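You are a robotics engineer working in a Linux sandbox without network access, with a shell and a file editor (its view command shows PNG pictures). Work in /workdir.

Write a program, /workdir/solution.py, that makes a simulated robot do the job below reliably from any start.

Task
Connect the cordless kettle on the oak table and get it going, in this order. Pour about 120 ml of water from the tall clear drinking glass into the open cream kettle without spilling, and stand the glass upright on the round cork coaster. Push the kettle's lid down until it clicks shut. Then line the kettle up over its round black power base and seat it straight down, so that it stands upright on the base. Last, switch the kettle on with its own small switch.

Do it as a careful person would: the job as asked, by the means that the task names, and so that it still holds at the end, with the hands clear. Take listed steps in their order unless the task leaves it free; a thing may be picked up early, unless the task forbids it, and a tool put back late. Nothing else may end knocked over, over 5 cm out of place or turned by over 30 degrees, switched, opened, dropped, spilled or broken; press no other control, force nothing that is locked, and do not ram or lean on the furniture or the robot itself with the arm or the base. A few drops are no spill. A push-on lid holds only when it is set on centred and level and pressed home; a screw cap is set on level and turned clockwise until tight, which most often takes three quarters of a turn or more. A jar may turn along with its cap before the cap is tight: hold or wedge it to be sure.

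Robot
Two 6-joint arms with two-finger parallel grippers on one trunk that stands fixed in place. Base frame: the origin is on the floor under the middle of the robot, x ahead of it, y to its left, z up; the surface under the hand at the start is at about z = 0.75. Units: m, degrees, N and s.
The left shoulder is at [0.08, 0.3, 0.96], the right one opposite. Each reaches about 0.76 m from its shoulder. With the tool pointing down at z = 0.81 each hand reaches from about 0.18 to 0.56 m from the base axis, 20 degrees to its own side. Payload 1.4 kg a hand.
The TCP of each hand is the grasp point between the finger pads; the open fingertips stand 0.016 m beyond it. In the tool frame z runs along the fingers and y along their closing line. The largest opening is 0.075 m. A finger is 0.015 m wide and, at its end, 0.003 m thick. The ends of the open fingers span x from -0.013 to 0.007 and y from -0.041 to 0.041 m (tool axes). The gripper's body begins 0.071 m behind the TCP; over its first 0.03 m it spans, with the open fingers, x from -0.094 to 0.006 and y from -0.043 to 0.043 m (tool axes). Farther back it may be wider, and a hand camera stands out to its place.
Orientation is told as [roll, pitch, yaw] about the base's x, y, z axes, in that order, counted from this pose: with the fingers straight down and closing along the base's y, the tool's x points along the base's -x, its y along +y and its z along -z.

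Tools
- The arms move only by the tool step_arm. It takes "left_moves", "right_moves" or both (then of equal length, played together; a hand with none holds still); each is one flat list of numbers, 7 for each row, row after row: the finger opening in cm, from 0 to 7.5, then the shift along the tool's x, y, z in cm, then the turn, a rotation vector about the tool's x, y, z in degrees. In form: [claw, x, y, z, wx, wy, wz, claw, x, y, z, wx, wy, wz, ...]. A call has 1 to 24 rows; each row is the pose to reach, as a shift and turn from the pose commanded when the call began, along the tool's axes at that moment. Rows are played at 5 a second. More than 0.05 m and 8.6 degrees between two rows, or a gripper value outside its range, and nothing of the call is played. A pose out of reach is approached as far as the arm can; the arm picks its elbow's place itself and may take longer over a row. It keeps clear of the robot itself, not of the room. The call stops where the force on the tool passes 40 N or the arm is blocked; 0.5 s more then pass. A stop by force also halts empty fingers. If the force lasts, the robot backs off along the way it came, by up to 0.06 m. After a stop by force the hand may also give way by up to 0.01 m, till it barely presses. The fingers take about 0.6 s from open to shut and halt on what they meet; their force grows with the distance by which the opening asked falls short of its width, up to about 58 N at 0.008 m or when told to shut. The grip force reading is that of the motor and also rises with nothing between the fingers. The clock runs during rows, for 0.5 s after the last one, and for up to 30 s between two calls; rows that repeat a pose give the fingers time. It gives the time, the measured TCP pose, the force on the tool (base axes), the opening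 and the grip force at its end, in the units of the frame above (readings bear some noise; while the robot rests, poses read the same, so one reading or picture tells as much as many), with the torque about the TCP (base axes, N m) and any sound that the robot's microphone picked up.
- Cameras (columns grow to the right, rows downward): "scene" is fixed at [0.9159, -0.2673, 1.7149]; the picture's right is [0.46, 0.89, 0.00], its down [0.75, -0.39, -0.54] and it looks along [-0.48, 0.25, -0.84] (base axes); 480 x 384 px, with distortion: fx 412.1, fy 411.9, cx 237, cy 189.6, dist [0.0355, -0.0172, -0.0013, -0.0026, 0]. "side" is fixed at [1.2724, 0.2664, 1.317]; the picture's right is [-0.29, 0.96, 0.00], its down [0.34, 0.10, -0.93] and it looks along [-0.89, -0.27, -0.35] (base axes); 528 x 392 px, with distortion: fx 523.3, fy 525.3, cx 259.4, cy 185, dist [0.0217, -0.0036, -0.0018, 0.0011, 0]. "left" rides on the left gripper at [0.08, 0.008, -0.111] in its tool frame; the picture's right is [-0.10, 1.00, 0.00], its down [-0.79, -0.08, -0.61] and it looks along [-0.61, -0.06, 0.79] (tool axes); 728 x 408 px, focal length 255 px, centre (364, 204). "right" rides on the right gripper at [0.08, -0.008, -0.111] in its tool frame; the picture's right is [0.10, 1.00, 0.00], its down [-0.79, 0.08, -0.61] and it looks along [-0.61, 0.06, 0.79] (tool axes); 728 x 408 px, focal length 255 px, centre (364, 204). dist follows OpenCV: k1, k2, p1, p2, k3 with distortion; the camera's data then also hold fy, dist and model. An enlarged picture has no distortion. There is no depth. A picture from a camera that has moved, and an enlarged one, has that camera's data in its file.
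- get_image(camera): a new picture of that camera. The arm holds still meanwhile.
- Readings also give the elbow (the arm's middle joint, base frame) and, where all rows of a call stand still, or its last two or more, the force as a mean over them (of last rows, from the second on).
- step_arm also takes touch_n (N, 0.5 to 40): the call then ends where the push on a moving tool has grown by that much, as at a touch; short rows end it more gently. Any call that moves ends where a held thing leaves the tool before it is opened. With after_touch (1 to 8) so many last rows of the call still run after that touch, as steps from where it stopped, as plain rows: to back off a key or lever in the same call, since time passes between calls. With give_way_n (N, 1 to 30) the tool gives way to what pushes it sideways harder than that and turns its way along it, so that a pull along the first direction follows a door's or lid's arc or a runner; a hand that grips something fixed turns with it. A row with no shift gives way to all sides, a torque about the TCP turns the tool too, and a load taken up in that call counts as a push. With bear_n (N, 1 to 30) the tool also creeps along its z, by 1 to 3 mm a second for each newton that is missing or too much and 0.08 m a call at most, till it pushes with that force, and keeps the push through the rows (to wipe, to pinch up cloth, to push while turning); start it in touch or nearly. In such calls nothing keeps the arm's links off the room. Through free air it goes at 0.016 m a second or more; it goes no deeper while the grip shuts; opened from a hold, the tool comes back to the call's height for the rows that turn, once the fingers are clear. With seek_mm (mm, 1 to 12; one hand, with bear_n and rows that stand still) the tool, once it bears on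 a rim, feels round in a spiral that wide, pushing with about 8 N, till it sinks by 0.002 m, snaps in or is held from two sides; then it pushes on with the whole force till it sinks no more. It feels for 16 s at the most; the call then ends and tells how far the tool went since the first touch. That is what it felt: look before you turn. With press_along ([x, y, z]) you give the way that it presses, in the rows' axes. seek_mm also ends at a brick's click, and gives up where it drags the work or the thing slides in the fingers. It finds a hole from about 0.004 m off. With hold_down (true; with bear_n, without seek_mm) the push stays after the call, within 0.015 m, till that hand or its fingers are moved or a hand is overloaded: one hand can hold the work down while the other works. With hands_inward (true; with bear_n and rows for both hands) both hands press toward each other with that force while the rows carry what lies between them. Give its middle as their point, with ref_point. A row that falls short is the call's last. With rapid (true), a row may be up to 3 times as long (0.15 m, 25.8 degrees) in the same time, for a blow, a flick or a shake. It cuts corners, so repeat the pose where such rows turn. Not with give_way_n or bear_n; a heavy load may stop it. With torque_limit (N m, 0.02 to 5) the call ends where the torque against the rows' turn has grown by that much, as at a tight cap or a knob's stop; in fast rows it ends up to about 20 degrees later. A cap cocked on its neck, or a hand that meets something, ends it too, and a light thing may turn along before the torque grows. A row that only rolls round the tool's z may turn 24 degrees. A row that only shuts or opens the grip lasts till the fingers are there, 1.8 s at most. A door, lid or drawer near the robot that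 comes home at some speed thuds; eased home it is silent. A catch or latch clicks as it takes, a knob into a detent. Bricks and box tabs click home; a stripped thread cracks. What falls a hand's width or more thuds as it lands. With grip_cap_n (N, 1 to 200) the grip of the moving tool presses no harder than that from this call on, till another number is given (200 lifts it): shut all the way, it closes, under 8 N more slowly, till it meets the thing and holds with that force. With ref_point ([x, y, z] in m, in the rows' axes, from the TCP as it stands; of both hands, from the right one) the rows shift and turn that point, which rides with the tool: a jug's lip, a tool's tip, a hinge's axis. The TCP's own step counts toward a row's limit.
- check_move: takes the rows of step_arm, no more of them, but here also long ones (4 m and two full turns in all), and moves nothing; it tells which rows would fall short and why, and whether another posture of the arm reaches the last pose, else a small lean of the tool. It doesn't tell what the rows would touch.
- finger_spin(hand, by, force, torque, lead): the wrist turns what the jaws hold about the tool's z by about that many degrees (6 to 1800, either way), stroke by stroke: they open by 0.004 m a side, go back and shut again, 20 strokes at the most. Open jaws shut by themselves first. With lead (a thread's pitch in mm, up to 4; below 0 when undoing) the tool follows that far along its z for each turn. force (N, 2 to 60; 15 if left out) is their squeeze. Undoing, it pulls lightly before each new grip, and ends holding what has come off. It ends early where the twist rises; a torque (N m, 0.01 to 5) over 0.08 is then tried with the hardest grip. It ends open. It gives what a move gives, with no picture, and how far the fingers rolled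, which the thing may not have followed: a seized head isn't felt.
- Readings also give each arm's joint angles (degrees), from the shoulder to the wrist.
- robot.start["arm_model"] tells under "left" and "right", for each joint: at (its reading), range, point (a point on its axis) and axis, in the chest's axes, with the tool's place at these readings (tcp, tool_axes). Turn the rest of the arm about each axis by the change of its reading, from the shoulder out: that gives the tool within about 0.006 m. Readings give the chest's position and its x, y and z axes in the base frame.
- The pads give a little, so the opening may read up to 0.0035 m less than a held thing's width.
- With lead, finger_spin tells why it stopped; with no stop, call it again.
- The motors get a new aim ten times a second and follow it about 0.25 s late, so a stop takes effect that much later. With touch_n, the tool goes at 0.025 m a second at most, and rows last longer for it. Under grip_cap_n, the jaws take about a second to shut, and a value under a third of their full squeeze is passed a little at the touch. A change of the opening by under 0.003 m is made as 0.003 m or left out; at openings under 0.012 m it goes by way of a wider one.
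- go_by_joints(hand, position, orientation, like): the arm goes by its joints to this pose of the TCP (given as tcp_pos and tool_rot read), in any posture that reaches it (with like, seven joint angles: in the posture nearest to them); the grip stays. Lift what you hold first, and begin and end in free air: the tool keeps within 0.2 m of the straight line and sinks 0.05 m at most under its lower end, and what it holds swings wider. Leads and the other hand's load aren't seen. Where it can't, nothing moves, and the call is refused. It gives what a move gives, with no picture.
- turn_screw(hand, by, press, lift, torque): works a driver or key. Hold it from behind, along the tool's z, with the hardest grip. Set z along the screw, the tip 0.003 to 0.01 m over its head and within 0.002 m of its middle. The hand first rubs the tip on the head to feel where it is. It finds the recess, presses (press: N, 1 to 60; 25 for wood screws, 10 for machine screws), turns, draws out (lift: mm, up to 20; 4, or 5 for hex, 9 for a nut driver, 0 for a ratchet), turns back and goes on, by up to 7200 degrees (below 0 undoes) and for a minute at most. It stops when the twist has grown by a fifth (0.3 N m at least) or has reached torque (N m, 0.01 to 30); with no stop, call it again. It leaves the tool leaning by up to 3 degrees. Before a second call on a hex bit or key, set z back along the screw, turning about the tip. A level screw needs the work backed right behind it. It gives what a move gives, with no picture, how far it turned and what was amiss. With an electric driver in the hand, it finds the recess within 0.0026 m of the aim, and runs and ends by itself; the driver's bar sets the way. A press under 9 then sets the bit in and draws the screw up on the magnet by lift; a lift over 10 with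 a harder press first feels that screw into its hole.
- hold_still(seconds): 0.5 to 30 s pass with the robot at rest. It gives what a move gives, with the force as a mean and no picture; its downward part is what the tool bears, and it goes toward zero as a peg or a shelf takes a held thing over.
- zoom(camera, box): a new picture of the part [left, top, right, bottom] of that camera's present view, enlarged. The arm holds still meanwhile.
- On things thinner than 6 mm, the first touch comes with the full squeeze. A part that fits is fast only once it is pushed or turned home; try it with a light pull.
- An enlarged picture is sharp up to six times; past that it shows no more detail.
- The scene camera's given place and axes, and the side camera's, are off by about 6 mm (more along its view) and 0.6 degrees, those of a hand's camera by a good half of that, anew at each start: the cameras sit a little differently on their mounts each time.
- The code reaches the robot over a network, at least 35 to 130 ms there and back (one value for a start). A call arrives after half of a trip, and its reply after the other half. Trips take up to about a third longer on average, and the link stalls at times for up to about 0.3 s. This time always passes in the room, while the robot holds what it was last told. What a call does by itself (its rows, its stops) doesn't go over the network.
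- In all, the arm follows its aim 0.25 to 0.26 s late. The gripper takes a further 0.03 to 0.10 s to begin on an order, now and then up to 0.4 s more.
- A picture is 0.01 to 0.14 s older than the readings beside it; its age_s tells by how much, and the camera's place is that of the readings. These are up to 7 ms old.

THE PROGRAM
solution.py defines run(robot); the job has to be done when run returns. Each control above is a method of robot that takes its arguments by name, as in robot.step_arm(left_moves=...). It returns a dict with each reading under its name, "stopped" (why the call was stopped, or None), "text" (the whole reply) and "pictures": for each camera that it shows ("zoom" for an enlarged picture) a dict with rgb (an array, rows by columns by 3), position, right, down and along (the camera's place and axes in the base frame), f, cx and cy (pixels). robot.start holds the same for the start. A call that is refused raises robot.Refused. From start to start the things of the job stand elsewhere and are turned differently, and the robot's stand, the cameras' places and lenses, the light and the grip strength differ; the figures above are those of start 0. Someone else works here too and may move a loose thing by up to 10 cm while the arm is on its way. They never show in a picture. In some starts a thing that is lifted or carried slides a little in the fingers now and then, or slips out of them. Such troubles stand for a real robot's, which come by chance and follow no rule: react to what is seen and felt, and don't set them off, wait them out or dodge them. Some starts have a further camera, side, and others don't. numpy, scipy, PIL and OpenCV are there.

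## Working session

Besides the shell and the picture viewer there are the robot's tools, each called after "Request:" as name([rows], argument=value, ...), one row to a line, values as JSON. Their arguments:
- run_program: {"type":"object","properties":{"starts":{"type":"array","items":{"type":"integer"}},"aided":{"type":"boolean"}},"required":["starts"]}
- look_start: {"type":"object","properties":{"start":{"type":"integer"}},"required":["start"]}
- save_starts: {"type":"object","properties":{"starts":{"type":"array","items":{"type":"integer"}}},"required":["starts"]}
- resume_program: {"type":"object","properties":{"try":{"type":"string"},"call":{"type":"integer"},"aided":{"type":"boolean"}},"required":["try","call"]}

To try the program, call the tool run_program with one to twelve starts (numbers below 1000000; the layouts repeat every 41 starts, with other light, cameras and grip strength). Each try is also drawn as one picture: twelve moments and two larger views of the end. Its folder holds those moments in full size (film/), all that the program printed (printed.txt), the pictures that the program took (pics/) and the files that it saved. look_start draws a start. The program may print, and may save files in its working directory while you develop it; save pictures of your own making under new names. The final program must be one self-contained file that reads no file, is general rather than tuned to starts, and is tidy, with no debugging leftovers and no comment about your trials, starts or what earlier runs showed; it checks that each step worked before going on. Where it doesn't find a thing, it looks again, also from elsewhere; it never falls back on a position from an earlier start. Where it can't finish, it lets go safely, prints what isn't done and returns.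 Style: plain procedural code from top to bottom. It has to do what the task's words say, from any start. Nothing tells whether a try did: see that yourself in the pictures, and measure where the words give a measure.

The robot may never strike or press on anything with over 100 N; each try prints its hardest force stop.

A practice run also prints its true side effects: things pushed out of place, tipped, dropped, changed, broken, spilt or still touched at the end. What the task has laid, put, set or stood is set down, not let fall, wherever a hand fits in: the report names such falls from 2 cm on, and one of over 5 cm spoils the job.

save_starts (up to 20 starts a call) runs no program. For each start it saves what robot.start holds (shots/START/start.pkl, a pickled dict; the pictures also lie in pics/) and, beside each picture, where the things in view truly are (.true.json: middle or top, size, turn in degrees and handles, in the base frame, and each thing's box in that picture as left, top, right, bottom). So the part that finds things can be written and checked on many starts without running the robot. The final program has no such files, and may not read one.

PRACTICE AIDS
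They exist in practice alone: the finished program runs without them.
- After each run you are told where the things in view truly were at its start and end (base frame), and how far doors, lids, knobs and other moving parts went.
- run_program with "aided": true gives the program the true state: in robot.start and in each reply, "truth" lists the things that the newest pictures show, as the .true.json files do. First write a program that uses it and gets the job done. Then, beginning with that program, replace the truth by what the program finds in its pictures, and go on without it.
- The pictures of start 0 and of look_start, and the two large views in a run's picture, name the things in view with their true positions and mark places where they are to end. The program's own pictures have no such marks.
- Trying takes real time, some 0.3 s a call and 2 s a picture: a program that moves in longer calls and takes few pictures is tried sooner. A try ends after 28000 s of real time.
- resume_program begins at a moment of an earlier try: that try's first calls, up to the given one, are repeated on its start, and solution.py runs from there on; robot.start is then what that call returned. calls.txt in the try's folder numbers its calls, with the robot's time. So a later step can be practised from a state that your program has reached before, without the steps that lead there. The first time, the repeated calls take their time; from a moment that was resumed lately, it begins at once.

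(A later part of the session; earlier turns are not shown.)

```bash
cd /workdir && cat src/p3.py src/p4.py
```

```text
# ---------------------------------------------------------------- clearance

BULK = {"glass": (GLASS_RADIUS, GLASS_HEIGHT), "coaster": (0.05, COASTER_HEIGHT),
        "base": (0.091, BASE_RIM), "bowl": (0.046, 0.095)}
CENTRE = {"glass": (0, 0, 0.06), "kettle": (0.01, 0, 0.09)}
SHELL = {"glass": rings(*[(GLASS_RADIUS, z) for z in np.linspace(0, GLASS_HEIGHT, 7)], count=8),
         "kettle": np.vstack([rings((0.079, 0), (0.076, 0.06), (0.069, 0.12), (0.061, 0.196), count=14),
                              HANDLE_PATH + [HANDLE_RADIUS, 0, 0], [(-0.076, 0, 0.19)],
                              place(SWITCH, np.array([(0.014, -0.012, 0), (0.014, 0.012, 0)]))])}


def from_cylinder(points, radius, low, high):
    out = np.hypot(points[..., 0], points[..., 1]) - radius
    over = np.maximum(low - points[..., 2], points[..., 2] - high)
    return np.hypot(np.maximum(out, 0), np.maximum(over, 0)) + np.minimum(np.maximum(out, over), 0)


def from_segment(points, a, b):
    a, b = np.array(a), np.array(b)
    share = np.clip((points - a) @ (b - a) / np.sum((b - a) ** 2), 0, 1)
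    return np.linalg.norm(points - a - share[..., None] * (b - a), axis=-1)


def from_thing(name, T, points):
    points = place(inv(T), points)
    if name != "kettle":
        return from_cylinder(points, BULK[name][0], 0, BULK[name][1])
    on_lid = place(inv(lid_pose(now["lid"])), points)
    gaps = [from_cylinder(points, np.interp(points[..., 2], [0.03, 0.196], [0.078, 0.06]), 0, KETTLE_HEIGHT),
            from_segment(points, (-0.05, 0, 0.183), (-0.064, 0, 0.188)) - 0.012,
            from_segment(points, SWITCH[:3, 3] * [0.6, 0.6, 1], SWITCH[:3, 3]) - 0.013,
            np.maximum(from_cylinder(on_lid, 0.0585, 0.192, 0.204), -0.042 - on_lid[..., 0]),
            from_cylinder(on_lid + [0.011, 0, 0], 0.013, 0.2, 0.226)]
    bends = HANDLE_PATH[[0, 2, 4, 5, 7, 9]]
    return np.min(gaps + [from_segment(points, a, b) - HANDLE_RADIUS for a, b in zip(bends, bends[1:])], 0)


def from_arm(hand, q, points):
    _, elbow, wrist, tool = [stand(hand) @ T for T in links(hand, q)]
    hub, palm, camera = place(tool, np.array([(-0.0442, 0, -0.1664), (-0.0442, 0, -0.07), (0.087, 0, -0.119)]))
    shoulder, elbow, wrist, tool = [T[:3, 3] for T in (arm_root(hand), elbow, wrist, tool)]
    limbs = [(shoulder, elbow, 0.055), (elbow, wrist, 0.05), (wrist, hub, 0.06),
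             (hub, palm, 0.07), (palm, tool, 0.05), (palm, camera, 0.03)]
    return np.min([from_segment(points, a, b) - radius for a, b, radius in limbs], 0)


def from_room(hand, points):
    """Distance from the trunk, the wall with its plugs, the table's crowded ends and the other arm."""
    x, y, z = np.moveaxis(points, -1, 0)
    wall, other = now["wall"], other_hand(hand)
    return np.min([np.maximum(x - 0.166, z - 0.857), np.hypot(x - 0.01, y) - 0.045,
                   from_cylinder(np.stack([x - 0.06, np.abs(y) - 0.3, z], -1), 0.064, 0.8, 0.995),
                   wall - y, from_segment(points, (0.3, wall - 0.015, 0.89), (0.8, wall - 0.015, 0.89)) - 0.03,
                   np.max([y + 0.49, z - 0.97, 0.27 - x], 0), np.max([0.7 - x, z - 0.9, 0.05 - y], 0),
                   from_arm(other, true_joints(other), points)], 0)


def other_hand(hand):
    return "left" if hand == "right" else "right"


def margin(hand, q, opening, touching=None, grip=None, weight=0.0):
    """The least room that an arm has at true joint angles, to things and to its joints' ends.

    The fingers may touch the thing named. With a grip, the tool's pose on it, that thing rides along.
    """
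    tool = tool_at(hand, q)
    centres, radii = arm_balls(hand, q)
    fingers = place(tool, np.vstack([finger_points(opening, side) for side in (-1, 1)]))
    points = np.concatenate([centres[..., 2:, :], fingers], -2)
    radii = np.r_[radii[2:], np.zeros(fingers.shape[-2])]
    gaps = [points[..., 2] - TABLE - radii]
    if grip is not None:
        points = np.concatenate([points, place(tool @ inv(grip), SHELL[touching])], -2)
        radii = np.r_[radii, np.zeros(len(SHELL[touching]))]
    gaps.append(from_room(hand, points) - radii)
    for name in now["known"]:
        if name != touching:
            gaps.append(from_thing(name, pose(name), points) - radii)
        elif grip is None:
            gaps.append(from_thing(name, pose(name), points[..., radii > 0, :]) - radii[radii > 0])
    turns = joint_room(q - joint_zeros(hand))
    if weight:
        turns = np.minimum(turns, joint_room(q - joint_zeros(hand) - weight * sag_of(hand, q, touching, grip)))
    for shunned in now["shunned"][hand]:
        turns = np.minimum(turns, np.linalg.norm(q - shunned, axis=-1) - 12 * DEG)
    return np.minimum(np.concatenate(gaps, -1).min(-1), 0.008 + 0.2 * turns)


def sag_of(hand, q, name, grip):
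    return sag_per_newton(hand, q, place(inv(grip), np.array([CENTRE[name]]))[0])


def sinkage(hand, poses, name, grip, weight):
    """How far the tool trails its aim when it carries a thing at these poses."""
    q = joints_for(hand, poses @ grip)
    lag = tool_at(hand, q - weight * sag_of(hand, q, name, grip)) - tool_at(hand, q)
    return np.linalg.norm(lag[..., :3, 3], axis=-1)


def room_at(hand, poses, *how):
    return margin(hand, joints_for(hand, poses), *how)


def supposing(name, T, plan, *arguments):
    """What a plan gives if a thing stood at T."""
    kept, now["x"] = now["x"], now["x"].copy()
    now["x"][SLOT[name]] = six_of(T)
    result = plan(*arguments)
    now["x"] = kept
    return result


def rate(hand, paths, *how):
    """A merit for each path of tool poses, which grows with its room; -1 where it is too tight."""
    room = np.concatenate([room_at(hand, part, *how) for part in np.array_split(paths, len(paths) // 100 + 1)])
    merit = np.minimum(room.min(1), 0.015) + 0.2 * np.minimum(room, 0.04).mean(1)
    return np.where(room.min(1) > 0.003, merit, -1)


# ---------------------------------------------------------------- moving

FINGERS_DOWN = np.diag([-1.0, 1.0, -1.0])


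def call(name, **arguments):
    reply = getattr(now["robot"], name)(**arguments)
    if "left_tcp_pos" in reply:
        now["reply"] = reply
    now["clicks"] += sum("heard" in words and "click" in words for words in reply["text"].splitlines())
    return reply


def read_pose(hand):
    T = at(*now["reply"][hand + "_tcp_pos"])
    T[:3, :3] = Rotation.from_euler("xyz", now["reply"][hand + "_tool_rot"], True).as_matrix() @ FINGERS_DOWN
    return T


def play(hand, aims):
    """Send commanded poses as the rows of one call."""
    first = now["aim"][hand]
    rows = [np.r_[100 * now["opening"][hand], 100 * (inv(first) @ T)[:3, 3], turn_between(first, T) / DEG]
            for T in aims]
    reply = call("step_arm", **{hand + "_moves": np.concatenate(rows).tolist()})
    now["aim"][hand] = aims[-1]
    if reply["stopped"]:
        now["aim"][hand], now["trim"][hand] = read_pose(hand), np.zeros(6)
        take_up_aim(hand)
        raise RuntimeError(f"the {hand} arm stopped: {reply['stopped']}")
    return "would meet" not in reply["text"]


def set_opening(hand, opening):
    now["opening"][hand] = opening
    play(hand, [now["aim"][hand]])


def drive(hand, path, step=0.04, angle=8 * DEG, sag=0.0):
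    """Take an arm through true joint angles, easing in and out and aiming off by its trim and sag."""
    path = np.atleast_2d(path)
    now["wanted"][hand] = path[-1]
    path = np.vstack([solve_arm(hand, now["aim"][hand]), path - joint_zeros(hand) + now["trim"][hand] - sag])
    fine = np.linspace(0, len(path) - 1, 20 * len(path))
    path = np.array([np.interp(fine, np.arange(len(path)), column) for column in path.T]).T
    poses = links(hand, path)[3]
    steps = inv(poses[:-1]) @ poses[1:]
    rows = np.r_[0, np.cumsum(np.maximum(np.linalg.norm(steps[:, :3, 3], axis=1) / step,
                                         Rotation.from_matrix(steps[:, :3, :3]).magnitude() / angle))]
    calls = int(rows[-1] / 22) + 1
    count = int(rows[-1] / calls) + 3
    speeds = np.minimum(np.minimum(np.arange(count) + 1, count - np.arange(count)), 3)
    for done in range(calls):
        marks = (done + np.cumsum(speeds) / speeds.sum()) * rows[-1] / calls
        free = play(hand, links(hand, np.array([np.interp(marks, rows, column) for column in path.T]).T)[3])
    if not free and np.linalg.norm(tool_at(hand, now["wanted"][hand]) - tool_pose(hand), axis=0)[3] > 0.02:
        now["shunned"][hand].append(now["wanted"][hand])
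        take_up_aim(hand)
        raise RuntimeError(f"the {hand} arm comes too near to the robot")


def move(hand, goal, step=0.02):
    """Take the empty hand along a straight line."""
    drive(hand, joints_for(hand, line(tool_pose(hand), goal)), step, 6 * DEG)


def learn_trim(hand):
    """From now on aim off by what the last move has fallen short; gives that shortfall at the TCP."""
    lacking = now["wanted"][hand] - true_joints(hand)
    now["trim"][hand] = now["trim"][hand] + np.clip(lacking, -2.5 * DEG, 2.5 * DEG)
    return np.linalg.norm(tool_at(hand, now["wanted"][hand])[:3, 3] - tool_pose(hand)[:3, 3])


def take_up_aim(hand):
    """Make sure that the pose which the robot holds as commanded is the one that is noted here."""
    T, q, held = read_pose(hand), read_joints(hand), now["held"]
    if holds(hand) and still_held():
        T = links(hand, np.clip(q - held["weight"] * sag_of(hand, q, held["name"], held["grip"]), LOWEST, HIGHEST))[3]
    turns = Rotation.from_matrix(T[:3, :3] @ FINGERS_DOWN).as_euler("xyz", True)
    call("go_by_joints", hand=hand, position=T[:3, 3].tolist(), orientation=turns.tolist(),
         like=list(now["reply"][hand + "_joint angles"]))
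    now["aim"][hand] = T


def route(hand, nodes):
    """The cheapest way by straight joint moves from the first node to the second; tight spots cost dearly."""
    opening = max(now["opening"][hand], read_opening(hand))
    room = margin(hand, nodes, opening)
    least = min(0.015, room[:2].min() - 0.003)
    nodes = nodes[room >= least]
    a, b = np.triu_indices(len(nodes), 1)
    shares = np.linspace(0, 1, 18)[:, None]
    between = nodes[a, None] + shares * (nodes[b] - nodes[a])[:, None]
    room = np.concatenate([margin(hand, part, opening) for part in np.array_split(between, len(a) // 100 + 1)])
    lengths = np.linalg.norm((nodes[b] - nodes[a]) * [1, 1, 1, 0.5, 0.5, 0.3], axis=1)
    costs = np.zeros((len(nodes), len(nodes)))
    costs[a, b] = (room.min(1) >= least) * (0.1 + lengths * (1 + np.mean((0.04 / np.maximum(room, 0.008)) ** 2, 1)))
    next_node = dijkstra(costs, directed=False, indices=1, return_predecessors=True)[1]
    order = [0]
    while order[-1] > 1 or len(order) == 1:
        order.append(next_node[order[-1]])
    return nodes[order[1:]] if order[-1] == 1 else None


def travel(hand, goal, opening, toward=None):
    """Take the empty hand to a pose by a free way. On the way toward a thing, it stops short to look at that."""
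    for _ in range(2):
        present, wanted = [margin(hand, true_joints(hand), width) for width in (read_opening(hand), opening)]
        if present < 0.002 or wanted < min(0.01, present - 0.002):
            back_off(hand, opening)
    now["opening"][hand], now["trim"][hand] = opening, np.zeros(6)
    ends = np.array([tool_pose(hand), goal])
    nearby = [at(z=up) @ ends @ at(z=-back) for up, back in ((0, 0), (0.06, 0), (0, 0.06), (0.08, 0.06), (0.16, 0.04))]
    poses = np.concatenate(nearby + [survey_poses(hand)])
    x, y, z, heading, down = np.random.default_rng(0).uniform(
        (0.2, -0.1, 1.0, -1.6, 0.2), (0.55, 0.42, 1.25, 0.8, 1.2), (30, 5)).T
    aloft = at(x, y * HANDS[hand], z) @ pointing(heading * HANDS[hand], down)
    for nodes in (poses, np.concatenate([poses, aloft])):
        way = route(hand, joints_for(hand, nodes))
        if way is not None:
            break
    else:
        raise RuntimeError(f"the {hand} arm finds no free way")
    for start, q in zip([true_joints(hand), *way], way):
        leg = np.linspace(start, q, 30)
        near = np.linalg.norm(tool_at(hand, leg)[:, :3, 3] - goal[:3, 3], axis=1) < 0.11
        if toward and near.any():
            drive(hand, leg[near.argmax()])
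            look_again(hand, toward)
            toward = None
        drive(hand, q)
    if np.linalg.norm(read_pose(hand)[:3, 3] - now["aim"][hand][:3, 3]) > 0.02:
        take_up_aim(hand)
        drive(hand, way[-1])


def back_off(hand, opening):
    """Draw the hand some centimetres away from what it is at, to where its fingers can take this opening."""
    T = tool_pose(hand)
    level = unit(T[:3, 2] * [1, 1, 0])
    ways = [-T[:3, 2], -level, (0, 0, 1), unit([0, 0, 1] - level), unit([0, 0, 2.5] - level)]
    poses = at(*np.moveaxis(np.array(ways)[:, None] * np.linspace(0.012, 0.06, 5)[:, None], -1, 0)) @ T
    room = room_at(hand, poses, read_opening(hand))
    merit = 4 * np.minimum(room, 0.012).mean(1) + np.minimum(room[:, -1], 0.02)
    move(hand, poses[np.argmax(merit + np.minimum(room_at(hand, poses[:, -1], opening), 0.03)), -1])


def survey_poses(hand):
    """Poses above all things from which a hand's camera overlooks its side of the table."""
    spots = {"left": [(0.25, 0.29, 1.085, -20, 60), (0.22, 0.17, 1.09, -10, 56)],
             "right": [(0.25, -0.29, 1.085, 20, 60), (0.25, -0.41, 1.06, 26, 50)]}
    return np.array([at(x, y, z) @ pointing(heading * DEG, down * DEG) for x, y, z, heading, down in spots[hand]])


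def rise(hand):
    """Lift a hand straight up from where it starts, tipping it no more than its wrist needs."""
    T = tool_pose(hand)
    for height in (T[2, 3] + 0.07, 1.02):
        poses = at(*T[:2, 3], height) @ pointing(0, np.arange(90, 50, -3) * DEG)
        move(hand, poses[np.argmax(joint_room(joints_for(hand, poses)) > 0)], 0.04)
    take_up_aim(hand)
    drive(hand, joints_for(hand, survey_poses(hand)[0]))


# ---------------------------------------------------------------- looking

# The parts of the table in which the things are searched, as two corners each.
AREAS = {"kettle": ((0.3, -0.22), (0.72, 0.4)), "base": ((0.27, 0.08), (0.72, 0.5)),
         "coaster": ((0.33, -0.46), (0.8, 0.0)), "bowl": ((0.25, -0.5), (0.65, -0.15)),
         "glass": ((0.22, -0.45), (0.78, 0.03))}
WORK = ["kettle", "base", "coaster", "glass"]
MIDDLE = {"kettle": (0.13, 0.22), "base": (0.01, 0.16), "coaster": (0.0, 0.13), "glass": (0.09, 0.14)}


def look(camera, around=None, radius=None):
    """A new view from a camera: all that it sees, or enlarged around a point."""
    if around is None:
        view = make_view(camera, call("get_image", camera=camera)["pictures"][camera])
        if read_opening(camera) > WIDEST - 0.001:
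            take_in(dict(view, free=np.ones_like(view["free"]), maps={}), "fingers")
            view["free"] = free_of_robot(view)
        return view
    whole = dict(now["whole"][camera], joints={hand: read_joints(hand) for hand in HANDS})
    spot = place(inv(camera_pose(whole)), np.array([around]))[0]
    size = np.array(whole["rgb"].shape[1::-1])
    half = np.minimum(size * np.maximum(radius * whole["f"][0] / np.linalg.norm(spot) / size[1], 1 / 12), size / 2)
    middle = np.clip(to_pixels(whole, spot), half, size - half)
    box = np.r_[middle - half, middle + half].round().astype(int).tolist()
    return make_view(camera, call("zoom", camera=camera, box=box)["pictures"]["zoom"])


def fixed_cameras():
    return [camera for camera in ("scene", "side") if camera in now["whole"]]


def look_at(name, cameras, more=0.0):
    height, radius = MIDDLE[name]
    return [look(camera, (pose(name) @ at(z=height))[:3, 3], radius + more) for camera in cameras]


def survey(names, needed):
    """Find these things from above the table, with a second try from other places."""
    for spot in range(2):
        for hand in HANDS:
            if not holds(hand):
                travel(hand, survey_poses(hand)[spot], WIDEST)
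        views = [look(hand) for hand in HANDS] + [look("right", (0.47, -0.2, 0.82), 0.2)]
        for camera in fixed_cameras():
            views += [look(camera, (0.5, -0.22, 0.82), 0.25), look(camera, (0.5, 0.15, 0.87), 0.3)]
        near = {name: pose(name)[:2, 3] + [[-0.14], [0.14]] for name in now["known"] if spot == 0}
        names = [name for name in names if not find(name, views, *near.get(name, AREAS[name]))]
        if not names:
            break
    if set(names) & set(needed):
        raise RuntimeError("not found: " + ", ".join(names))


def know_all():
    missing = [name for name in AREAS if name not in now["known"]]
    if set(missing) & set(WORK):
        survey(missing, WORK)
        now["wall"] = max(now["wall"], pose("base")[1, 3] + 0.165)


def convincing(merits):
    return max(merits) > SURE and sum(merits) > SURE


def observe(name, views):
    """Update a standing thing from new views, and from more if need be; gives how far it has gone."""
    before, views = pose(name), list(views)
    loosen(name, spread([0.0015, 0.0015, 0], [0, 0, name == "kettle"]))
    kept = snapshot()
    merits = [take_in(view, name) for view in views]
    for camera in list(HANDS) + fixed_cameras():
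        if not convincing(merits) and all(view["camera"] != camera for view in views):
            views += look_at(name, [camera], 0.1)
            merits.append(take_in(views[-1], name))
    if convincing(merits) and unlike(before, pose(name)) > 0.015:
        # The thing has moved, so its old place must not be used to correct the cameras.
        T = pose(name)
        restore(kept)
        stands_at(name, T, 0.012, 5)
        merits = [take_in(view, name) for view in views]
    if not convincing(merits):
        restore(kept)
        faintly_there = min(merits) > -0.06 and max(merits) > 0
        if not find(name, views, before[:2, 3] - 0.13, before[:2, 3] + 0.13) and not faintly_there:
            raise RuntimeError(f"the {name} is not where it was")
    return unlike(before, pose(name))


def watch(hand, name, T, other_poses):
    """Bring the idle hand's camera to see a thing at T, out of the way of the other hand at the given poses."""
    target = (T @ at(z=MIDDLE[name][0]))[:3, 3]
    x, y, z, dip = grid([0.2, 0.26, 0.32, 0.42], HANDS[hand] * np.array([-0.04, 0.03, 0.1, 0.17, 0.25]),
                        [0.98, 1.04, 1.1, 1.17], np.array([12, 18]) * DEG)
    eyes = np.c_[x, y, z][:, None]
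    down = np.arctan2(z - target[2], np.hypot(target[0] - x, target[1] - y))
    poses = at(x, y, z) @ pointing(np.arctan2(target[1] - y, target[0] - x), down + dip) @ at(*-CAMERA_SPOT)
    rays = eyes + np.linspace(0.05, 0.7, 12)[:, None] * (target - eyes)
    centres, radii = arm_balls(hand, joints_for(hand, poses))
    centres, radii = np.concatenate([centres, poses[:, None, :3, 3]], 1), np.r_[radii, 0.05]
    other = other_hand(hand)
    busy = joints_for(other, np.asarray(other_poses))
    room = np.min([room_at(hand, poses, WIDEST)] + [(from_arm(other, q, centres) - radii).min(1) / 2 for q in busy], 0)
    gaps = [from_thing(thing, pose(thing), rays) for thing in {"kettle", "bowl"} & now["known"]]
    sight = np.min(gaps + [from_arm(other, busy[-1], rays)], (0, 2))
    distance = np.linalg.norm(target - eyes[:, 0], axis=1)
    merit = np.minimum(sight, 0.04) - 0.03 * np.abs(down - 38 * DEG) - 0.05 * distance
    travel(hand, poses[np.argmax(merit - 5 * np.maximum(0.025 - room, 0))], WIDEST)


# ---------------------------------------------------------------- holding

def holds(hand):
    return now["held"] is not None and now["held"]["hand"] == hand


def look_again(hand, name):
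    if observe(name, [look(hand)]) > 0.025:
        raise RuntimeError(f"the {name} has been moved")


def reach(hand, name, ways, opening):
    """Bring the tool to the last of some poses on a thing, looking at the thing from each of them."""
    travel(hand, pose(name) @ ways[0], opening, name)
    now["way_out"][hand] = inv(ways[-1]) @ ways[0]
    for way in list(ways[1:]) + [ways[-1]]:
        look_again(hand, name)
        learn_trim(hand)
        move(hand, pose(name) @ way, 0.015)


def grasp(hand, name, opening, width):
    """Shut the fingers and check by their gap that they hold the thing."""
    set_opening(hand, 0.0)
    now["held"] = {"hand": hand, "name": name, "grip": inv(pose(name)) @ tool_pose(hand), "home": pose(name),
                   "opening": opening, "width": width, "weight": 0.0}
    if not still_held():
        raise RuntimeError(f"the fingers have missed the {name}")


def still_held():
    return abs(read_opening(now["held"]["hand"]) - now["held"]["width"]) < 0.006


def follow(slide=0.001, degrees=0.5):
    """Tie the held thing to its hand in the estimate; it may have slid and turned that much between the pads."""
    hand, name, grip = [now["held"][key] for key in ("hand", "name", "grip")]
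    nudges = 1e-5 * np.vstack([np.zeros(SIZE + 6), np.eye(SIZE + 6)])
    x = now["x"] + nudges[:, :SIZE]
    tools = stand(hand, x) @ links(hand, read_joints(hand) + x[:, SLOT[hand]][:, :6])[3]
    sixes = np.array([six_of(T) for T in tools @ pose_of(nudges[:, SIZE:]) @ inv(grip)])
    J = wrap(sixes[1:] - sixes[0]).T / 1e-5
    A = np.eye(SIZE)
    A[SLOT[name]] = J[:, :SIZE]
    slip = J[:, SIZE:] * spread([slide, 0.3 * slide, slide], [0.4 * degrees, degrees, 0.4 * degrees])
    now["x"] = now["x"].copy()
    now["x"][SLOT[name]] = sixes[0]
    now["P"] = A @ now["P"] @ A.T + 1e-12 * np.eye(SIZE)
    now["P"][SLOT[name], SLOT[name]] += slip @ slip.T


def observe_held(views):
    """Update from new views how the held thing lies in the hand."""
    held = now["held"]
    kept = snapshot()
    for drop, slide, degrees in ((0, 0.004, 3), (0.005, 0.012, 8), (0.035, 0.012, 8)):
        loosen(held["hand"], np.r_[np.full(6, 0.2 * DEG), np.zeros(12)])
        follow(slide, degrees)
        now["x"][SLOT[held["name"]]][2] -= drop
        merits = [take_in(view, held["name"]) for view in views]
        if convincing(merits):
            held["grip"] = inv(pose(held["name"])) @ tool_pose(held["hand"])
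            return
        restore(kept)
    raise RuntimeError(f"the {held['name']} is not seen in the hand")


def carry(poses, weights=None, step=0.03, angle=6 * DEG):
    """Take the held thing through some poses, aiming off for the weight that the arm bears at each."""
    held = now["held"]
    hand = held["hand"]
    weights = np.broadcast_to(held["weight"] if weights is None else weights, len(poses))
    q = joints_for(hand, np.asarray(poses) @ held["grip"])
    held["weight"] = weights[-1]
    drive(hand, q, step, angle, sag_of(hand, q, held["name"], held["grip"]) * weights[:, None])
    if not still_held():
        raise RuntimeError(f"the {held['name']} has slipped from the fingers")
    follow()


def upright(T):
    return at(*T[:3, 3]) @ rot(2, yaw_of(T))


def lift(height, weight):
    """Raise the held thing to an upright pose, taking up its weight bit by bit."""
    T = pose(now["held"]["name"])
    poses = np.concatenate([[T], line(T, at(z=height) @ upright(T), height / 8.5)])
    carry(poses, weight * np.minimum(np.linspace(0.2, 1.5, len(poses)), 1), 0.012, 2.5 * DEG)


def carry_paths(start, goal):
    """Ways from one upright pose to another, straight or bowed, turning early or late, and their costs."""
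    dx, dy, up, late = [a[:, None] for a in grid([0, -0.06, 0.06], [0, -0.06, 0.06], [0, 0.05, 0.12], [1, 0.5, 2])]
    t = np.linspace(0, 1, 15)[1:]
    bow, (x, y, z), shift = 4 * t * (1 - t), start[:3, 3], (goal - start)[:3, 3]
    climb = 1 - (1 - t) ** 4 if shift[2] > 0 else t ** 2
    spots = at(x + t * shift[0] + bow * dx, y + t * shift[1] + bow * dy, z + climb * shift[2] + bow * up)
    turns = rot(2, yaw_of(start) + wrap(yaw_of(goal) - yaw_of(start)) * t ** late)
    return spots @ turns, (0.02 * np.hypot(dx, dy) + 0.15 * up + 0.0003 * (late != 1))[:, 0]


def way_to(goal):
    """The best way for the held thing to an upright pose."""
    held = now["held"]
    paths, costs = carry_paths(upright(pose(held["name"])), goal)
    merits = rate(held["hand"], paths @ held["grip"], held["width"], held["name"], held["grip"], held["weight"])
    if merits.max() < 0:
        raise RuntimeError(f"there is no free way for the {held['name']}")
    return paths[np.argmax(merits - costs)]


def set_down(goal):
    """Lower the held thing straight onto its place, until that bears all its weight."""
    height = pose(now["held"]["name"])[2, 3] - goal[2, 3]
    heights, shares = np.r_[np.linspace(0.8, 0, 5) * height, np.zeros(5)], np.r_[np.ones(5), np.linspace(0.8, 0, 5)]
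    carry(at(z=heights) @ goal, now["held"]["weight"] * shares, 0.007, 2 * DEG)


def leave(hand, T):
    now["way_out"][hand] = None
    move(hand, T)


def draw_back(hand):
    if now["way_out"][hand] is not None:
        leave(hand, tool_pose(hand) @ now["way_out"][hand])


def let_go():
    """Ease the arm, open the fingers and draw them back the way they came."""
    held = now["held"]
    hand = held["hand"]
    follow()
    now["held"], now["trim"][hand] = None, np.zeros(6)
    stands_at(held["name"], pose(held["name"]), 0.006, 4)
    drive(hand, true_joints(hand))
    set_opening(hand, held["opening"])
    draw_back(hand)
```

```bash
cd /workdir && sed -n 1,330p src/p5.py
```

```text
# ---------------------------------------------------------------- the kettle's place

# With its handle to the left, the kettle is open to the right hand and handy for the left one.
HANDY = at(0.48, 0.02, TABLE) @ rot(2, 95 * DEG)


def sliding_grips():
    """Ways onto the handle and the rim for sliding the kettle round, with opening, width and a cost."""
    slopes = [30, 45, 60] if touches_base(pose("kettle")) else [30, 45]
    aside, down = grid(np.arange(-60, 61, 15) * DEG, np.array(slopes) * DEG)
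    handle = at(0.123, 0, 0.11) @ pointing(np.pi + aside, down) @ at(z=0.002)
    grips = [(grip @ at(z=[-0.075, -0.035, 0]), 0.05, 0.023, 0.001 * abs(turn)) for grip, turn in zip(handle, aside)]
    for side in (-1, 1) * (now["lid"] > 0):
        rim = rot(2, side * 142 * DEG) @ at(0.058, 0, 0.184) @ rot(1, -6 * DEG) @ pointing(-side * np.pi / 2, 40 * DEG)
        grips.append((at(z=np.array([0.07, 0.04, 0])) @ rim, 0.04, 0.009, 0.005))
    return grips


def awkwardness(T):
    crowding = sum(np.maximum(0.19 - apart(T, pose(name)), 0) for name in ("glass", "coaster"))
    return 0.03 * np.abs(wrap(yaw_of(T) - yaw_of(HANDY))) + 0.15 * apart(T, HANDY) + 0.25 * crowding


def handy_paths(least_gain):
    """Paths along which the kettle may be slid nearer to its handy place, and what each of them gains."""
    K = pose("kettle")
    shifts = [(0, 0), (0.04, 0), (-0.04, 0), (0, 0.04), (0.04, 0.04), (-0.04, 0.04)]
    spots = np.vstack([HANDY[:2, 3] + shifts, K[:2, 3]])
    spot, share = grid(np.arange(len(spots)), [1, 0.8, 0.55, 0.3])
    t = np.linspace(0, 1, 9)[1:]
    x, y = K[:2, 3, None, None] + (spots[spot] - K[:2, 3]).T[..., None] * t
    paths = at(x, y, TABLE) @ rot(2, yaw_of(K) + wrap(yaw_of(HANDY) - yaw_of(K)) * share[:, None] * t)
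    gains = awkwardness(K) - awkwardness(paths[:, -1])
    return paths[gains > least_gain], gains[gains > least_gain]


def best_stroke(paths, gains):
    """The hand, grip and path that gain most while leaving room; None if there is no room for any."""
    K, best = pose("kettle"), (0.0, None)
    checked = paths[:, -1:] if touches_base(K) else paths
    for hand in HANDS:
        for ways, opening, width, cost in sliding_grips() * (len(paths) > 0):
            merits = rate(hand, (K @ ways)[None], opening, "kettle")
            if merits[0] > 0:
                merits = np.minimum(merits, rate(hand, checked @ ways[-1], width, "kettle", ways[-1]))
                merits = np.minimum(merits, rate(hand, paths[:, -1:] @ ways[0], opening, "kettle", ways[0]))
                merits = np.where(merits > 0, merits + gains - cost - 0.004 * (hand == "right"), -1)
                if merits.max() > best[0]:
                    best = merits.max(), (hand, ways, opening, width, paths[merits.argmax()])
    return best[1]


def drag(path):
    carry(path, 0.0, 0.012, 4 * DEG)
    if tilt_of(pose("kettle")) > 2.5 * DEG:
        carry([at(*pose("kettle")[:2, 3], TABLE) @ rot(2, yaw_of(pose("kettle")))], 0.0, 0.006, 2 * DEG)


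def see_slid_kettle(hand):
    stands_at("kettle", pose("kettle"), 0.012, 7)
    observe("kettle", [look(hand)] + look_at("kettle", [other_hand(hand)]))


def slide_kettle(hand, ways, opening, width, path):
    """Slide the kettle along a path. It twists between the pads and trails; a second move makes up for that."""
    reach(hand, "kettle", ways, opening)
    grasp(hand, "kettle", opening, width)
    drag(path)
    see_slid_kettle(hand)
    grip = now["held"]["grip"] = inv(pose("kettle")) @ tool_pose(hand)
    rest, out = line(pose("kettle"), path[-1], 0.004, 2 * DEG)[:, None], grip @ now["way_out"][hand]
    free = (rate(hand, rest @ grip, width, "kettle", grip) > 0) & (rate(hand, rest @ out, opening, "kettle", out) > 0)
    rest = rest[np.logical_and.accumulate(free), 0]
    if len(rest) > 2:
        drag(rest)
    let_go()
    see_slid_kettle(hand)
    travel(hand, survey_poses(hand)[0], WIDEST)


def make_handy(needs):
    """Slide the kettle round on the table until the arms have room for all that is still to come."""
    before = np.inf
    for strokes_left in range(4, -1, -1):
        least, present = min(plan()[0] for plan in needs), awkwardness(pose("kettle"))
        if least > (0.012 if present < before - 0.002 else 0) or strokes_left == 0:
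            break
        stroke, before = best_stroke(*handy_paths(0.002 if least < 0.004 else 0.007)), present
        if stroke is None:
            break
        slide_kettle(*stroke)
    if least < 0:
        raise RuntimeError("the kettle cannot be brought to a handy place")


def draw_off_base():
    """Slide the kettle, which has come to lean on the rim of its base, down onto the table."""
    K, middle = pose("kettle"), pose("base")[:2, 3]
    away = np.arctan2(K[1, 3] - middle[1], K[0, 3] - middle[0]) + np.array([0, -25, 25, -45, 45]) * DEG
    spots = np.linspace(K[:2, 3], middle + 0.195 * np.c_[np.cos(away), np.sin(away)], 9)[1:]
    paths = resting("kettle", *spots.T, yaw_of(K))
    stroke = best_stroke(paths, 0.03 - 0.1 * apart(paths[:, -1], K))
    if stroke is None:
        raise RuntimeError("the kettle cannot be taken off the rim of its base")
    slide_kettle(*stroke)


# ---------------------------------------------------------------- pouring

WANTED_DROP = 120e-6 / (np.pi * BORE ** 2)
FULL_GLASS, WATER_PER_METRE = 4.7, 9810 * np.pi * BORE ** 2  # newtons
# The ways onto the glass, the best first: the hand comes level or from above, to one of several grips.
GLASS_WAYS = [at(-np.array(back), 0, height + np.array(up)) @ pointing(0, down * DEG)
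              for back, up in (([0.075, 0.04, 0], [0, 0, 0]), ([0.03, 0.02, 0], [0.105, 0.045, 0]))
              for height, down in ((0.1, 24), (0.105, 28), (0.115, 32), (0.095, 20))]
HEADINGS = np.arange(-80, 91, 7) * DEG
# At each tilt of the glass: how far its lip is past the kettle's middle, and how high over the rim.
POUR_TILTS = np.array([0, 30, 50, 62, 75, 91]) * DEG
POUR_LIP = [-0.1, -0.085, -0.055, -0.022, -0.02, -0.02], [0.06, 0.06, 0.06, 0.048, 0.04, 0.04]


def pour_poses(toward, spin, tilt):
    past, over = [np.interp(tilt, POUR_TILTS, values) for values in POUR_LIP]
    lip = at(*pose("kettle")[:3, 3]) @ rot(2, toward) @ at(past, 0, KETTLE_HEIGHT + over)
    return lip @ rot(1, tilt) @ at(-GLASS_RADIUS, 0, -GLASS_HEIGHT) @ rot(2, spin)


def plan_pour(grip):
    """The merit of the best way to pour, its direction, and how the hand is turned against that."""
    toward, spin = grid(np.arange(60, 131, 7) * DEG, np.arange(-55, -4, 10) * DEG)
    poses = pour_poses(toward[:, None], spin[:, None], POUR_TILTS)
    merits = rate("right", poses @ grip, 2 * GLASS_RADIUS, "glass", grip, FULL_GLASS)
    merits = np.minimum(merits, 2 * (0.047 - sinkage("right", poses[:, -2], "glass", grip, FULL_GLASS)))
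    best = np.argmax(merits - 0.003 * np.abs(spin + 30 * DEG) - 0.001 * np.abs(toward - 100 * DEG))
    return merits[best], toward[best], spin[best]


def glass_merits(T, ways):
    """For each of HEADINGS, how well the hand can take the glass at T, or leave it there."""
    spots, grip = at(*T[:3, 3]) @ rot(2, HEADINGS)[:, None], ways[-1]
    empty = supposing("glass", T, rate, "right", spots @ ways, WIDEST, "glass")
    laden = rate("right", at(z=np.array([0.025, 0.04])) @ spots @ grip, 2 * GLASS_RADIUS, "glass", grip, FULL_GLASS)
    return np.minimum(empty, laden)


def over_coaster(ways):
    """The merit of the best way to hold the glass just over the coaster, and that pose."""
    top = pose("coaster") @ at(z=COASTER_HEIGHT)
    merits, poses = glass_merits(top, ways), at(*top[:2, 3], top[2, 3] + 0.028) @ rot(2, HEADINGS)
    best = np.argmax(merits - 0.001 * np.abs(HEADINGS - 40 * DEG))
    return merits[best], poses[best]


def on_show(grip):
    """A free pose in which the glass is held up to the left hand's camera."""
    x, y, z, heading = grid([0.41, 0.37, 0.45, 0.5], [-0.17, -0.13, -0.22, -0.27], [0.06, 0.12], [60, 45, 30])
    poses = at(x, y, TABLE + z) @ rot(2, heading * DEG)
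    merits = rate("right", poses[:, None] @ grip, 2 * GLASS_RADIUS, "glass", grip, FULL_GLASS)
    return poses[np.argmax(merits - 0.03 * np.linalg.norm(poses[:, :3, 3] - poses[0, :3, 3], axis=1) + 1e-5 * heading)]


def plan_glass(to_pour=True):
    """The merit, heading and ways for taking the glass, such that they suit the coaster and the pouring too."""
    options = []
    for rank, ways in enumerate(GLASS_WAYS):
        merit, goal = over_coaster(ways)
        if to_pour:
            merit, goal = min(merit, plan_pour(ways[-1])[0]), on_show(ways[-1])
        merits = np.minimum(glass_merits(pose("glass"), ways), merit + 0.003)
        options += [(merit - 0.0007 * rank - 0.001 * abs(heading - yaw_of(goal)), heading, ways, goal)
                    for merit, heading in zip(merits, HEADINGS) if merit > 0]
    for option in sorted(options, key=lambda option: -option[0]):
        _, heading, ways, goal = option
        paths = carry_paths(at(*pose("glass")[:2, 3], TABLE + 0.03) @ rot(2, heading), goal)[0]
        if rate("right", paths @ ways[-1], 2 * GLASS_RADIUS, "glass", ways[-1], FULL_GLASS).max() > 0:
            return option
    return -1, None, None, None


def look_at_hold(highest=0.128):
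    """Correct the grip's height if the right camera shows that the glass has slid down; gives that view."""
    view, held = look("right"), now["held"]
    rim, clear = rim_between_fingers(view, *held["grip"][2, 3] + np.array([0.008, 0.072]))
    if clear > 0.18:
        held["grip"] = at(z=GLASS_HEIGHT - rim) @ held["grip"]
        follow()
    if held["grip"][2, 3] > highest:
        raise RuntimeError("the glass has slid down in the fingers")
    return view


def take_glass(to_pour):
    """Set the left hand to watch, then take the glass with the right one and lift it."""
    merit, heading, ways, goal = plan_glass(to_pour)
    if merit < 0:
        raise RuntimeError("there is no way to take the glass")
    stops = list(at(*pose("glass")[:3, 3]) @ rot(2, heading) @ ways)
    if to_pour:
        stops += list(pour_poses(*plan_pour(ways[-1])[1:], POUR_TILTS) @ ways[-1])
    watch("left", "glass", goal, stops + [goal @ ways[-1]])
    now["x"][SLOT["glass"]][5] = heading
    reach("right", "glass", ways, WIDEST)
    grasp("right", "glass", WIDEST, 0.059)
    lift(0.035, glass_weight())
    look_at_hold()


def glass_weight():
    return FULL_GLASS - WATER_PER_METRE * (now["full"] - now["level"])


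def wedges():
    """Tilts of the glass, and the levels at which the water stops running out at them."""
    tilts, x = np.linspace(60, 89, 200)[:, None] * DEG, np.linspace(-BORE, BORE, 200)
    depth = GLASS_HEIGHT - GLASS_FLOOR + 0.003 / np.cos(tilts) - (BORE - x) * np.tan(tilts)
    levels = GLASS_FLOOR + np.average(np.maximum(depth, 0), 1, np.sqrt(np.maximum(BORE ** 2 - x ** 2, 0)))
    return tilts[:, 0], np.minimum.accumulate(levels)


def tilt_that_keeps(level):
    tilts, levels = wedges()
    return np.interp(-level, -levels, tilts)


def read_level(cameras, lowest, highest, enough):
    """The water's level by one camera after another until it is clear enough; None if none shows it."""
    readings = []
    for camera in cameras:
        if sum(weight for _, weight in readings) < enough:
            level, clear = water_level(look_at("glass", [camera])[0], lowest, highest)
            readings += [(level, clear - 0.06)] * int(clear > 0.08)
    if not readings:
        return None
    levels, weights = np.array(sorted(readings)).T
    return levels[np.searchsorted(np.cumsum(weights), weights.sum() / 2)]


def level_at_first():
    """Read the level in the standing glass; if it does not show, take one hand after the other nearer."""
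    level = read_level(["right", "left"] + fixed_cameras(), 0.058, 0.14, 0.4)
    for hand in HANDS:
        if level is None:
            watch(hand, "glass", pose("glass"), [tool_pose(other_hand(hand))])
            observe("glass", [look(hand)])
            level = read_level([hand], 0.058, 0.14, 0.4)
            travel(hand, survey_poses(hand)[0], WIDEST)
    if level is None:
        raise RuntimeError("the water's level is not to be seen")
    return level


def level_in_hand(expected, doubt):
    """Hold the glass up to the left camera, let the water come to rest and read its level, if it shows."""
    now["trim"]["right"] = np.zeros(6)
    carry(way_to(on_show(now["held"]["grip"])))
    call("hold_still", seconds=2.5)
    observe_held([look_at_hold()] + look_at("glass", ["left"]))
    level = read_level(["left"] + fixed_cameras(), expected - doubt, expected + doubt, 0.12)
    return expected if level is None else level


def tip_glass(toward, spin, tilt):
    """Tip the glass over the kettle, wait while the water runs, and right it again."""
    before, slow = glass_weight(), min(tilt_that_keeps(now["level"]) - 3 * DEG, tilt - 3 * DEG)
    after = FULL_GLASS - WATER_PER_METRE * WANTED_DROP
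    try:
        carry(pour_poses(toward, spin, np.linspace(0, slow, 16)))
        ahead = np.clip(slow - tilt_of(pose("glass")), -4 * DEG, 4 * DEG)
        aims = np.linspace(slow, tilt + ahead - 0.7 * DEG, 8)
        carry(pour_poses(toward, spin, aims), np.linspace(before, after, 8), 0.004, 1 * DEG)
        for _ in range(5):
            call("hold_still", seconds=1.0)
            follow()
            lacking = tilt - tilt_of(pose("glass"))
            if lacking < 0.25 * DEG:
                break
            aims = aims[-1:] + min(lacking, 1.5 * DEG)
            carry(pour_poses(toward, spin, aims), None, 0.004, 1 * DEG)
        call("hold_still", seconds=2.0)
    finally:
        follow()
        now["tipped"] = tilt_of(pose("glass"))
        now["level"] = min(now["level"], np.interp(now["tipped"] - now["lag"], *wedges()))
        if still_held():
            carry(pour_poses(toward, spin, np.linspace(now["tipped"], 0, 16)), glass_weight())


def pour():
    """Pour in a few goes, reading the level after each and learning from it how far to tip."""
    if now["full"] is None:
        see_lid()
        if now["lid"] == 0:
            raise RuntimeError("the kettle is not open")
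        now["full"] = now["level"] = level_at_first()
    make_handy([plan_glass, plan_lid, plan_carry])
    take_glass(True)
    for _ in range(7):
        if now["tipped"] is None:
            now["full"] = now["level"] = level_in_hand(now["level"], 0.007)
        else:
            now["level"] = level_in_hand(now["level"], 0.016)
            now["lag"] = np.clip(now["tipped"] - tilt_that_keeps(now["level"]), -2 * DEG, now["lag"] + 0.7 * DEG)
        goal = now["full"] - WANTED_DROP
        if now["level"] < goal + 0.0025:
            print(f"Poured about {(now['full'] - now['level']) / WANTED_DROP * 120:.0f} ml.")
            return
        for _ in range(4):
            merit, toward, spin = plan_pour(now["held"]["grip"])
            if merit < 0:
                raise RuntimeError("there is no room to pour")
            carry(way_to(pour_poses(toward, spin, 0.0)))
            look_at_hold()
            if observe("kettle", look_at("kettle", ["left"])) < 0.015:
                tip_glass(toward, spin, tilt_that_keeps(goal + (0.001 if now["tipped"] else 0.01)) + now["lag"])
                break
    raise RuntimeError("the water is not down to its mark")


def plan_coaster():
    grip = now["held"]["grip"]
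    merit, goal = over_coaster(np.array([grip @ now["way_out"]["right"], grip]))
    if merit < 0:
        raise RuntimeError("the coaster is out of reach")
    return goal


def stand_glass():
    """Stand the glass in the middle of the coaster, and see that it is there."""
```

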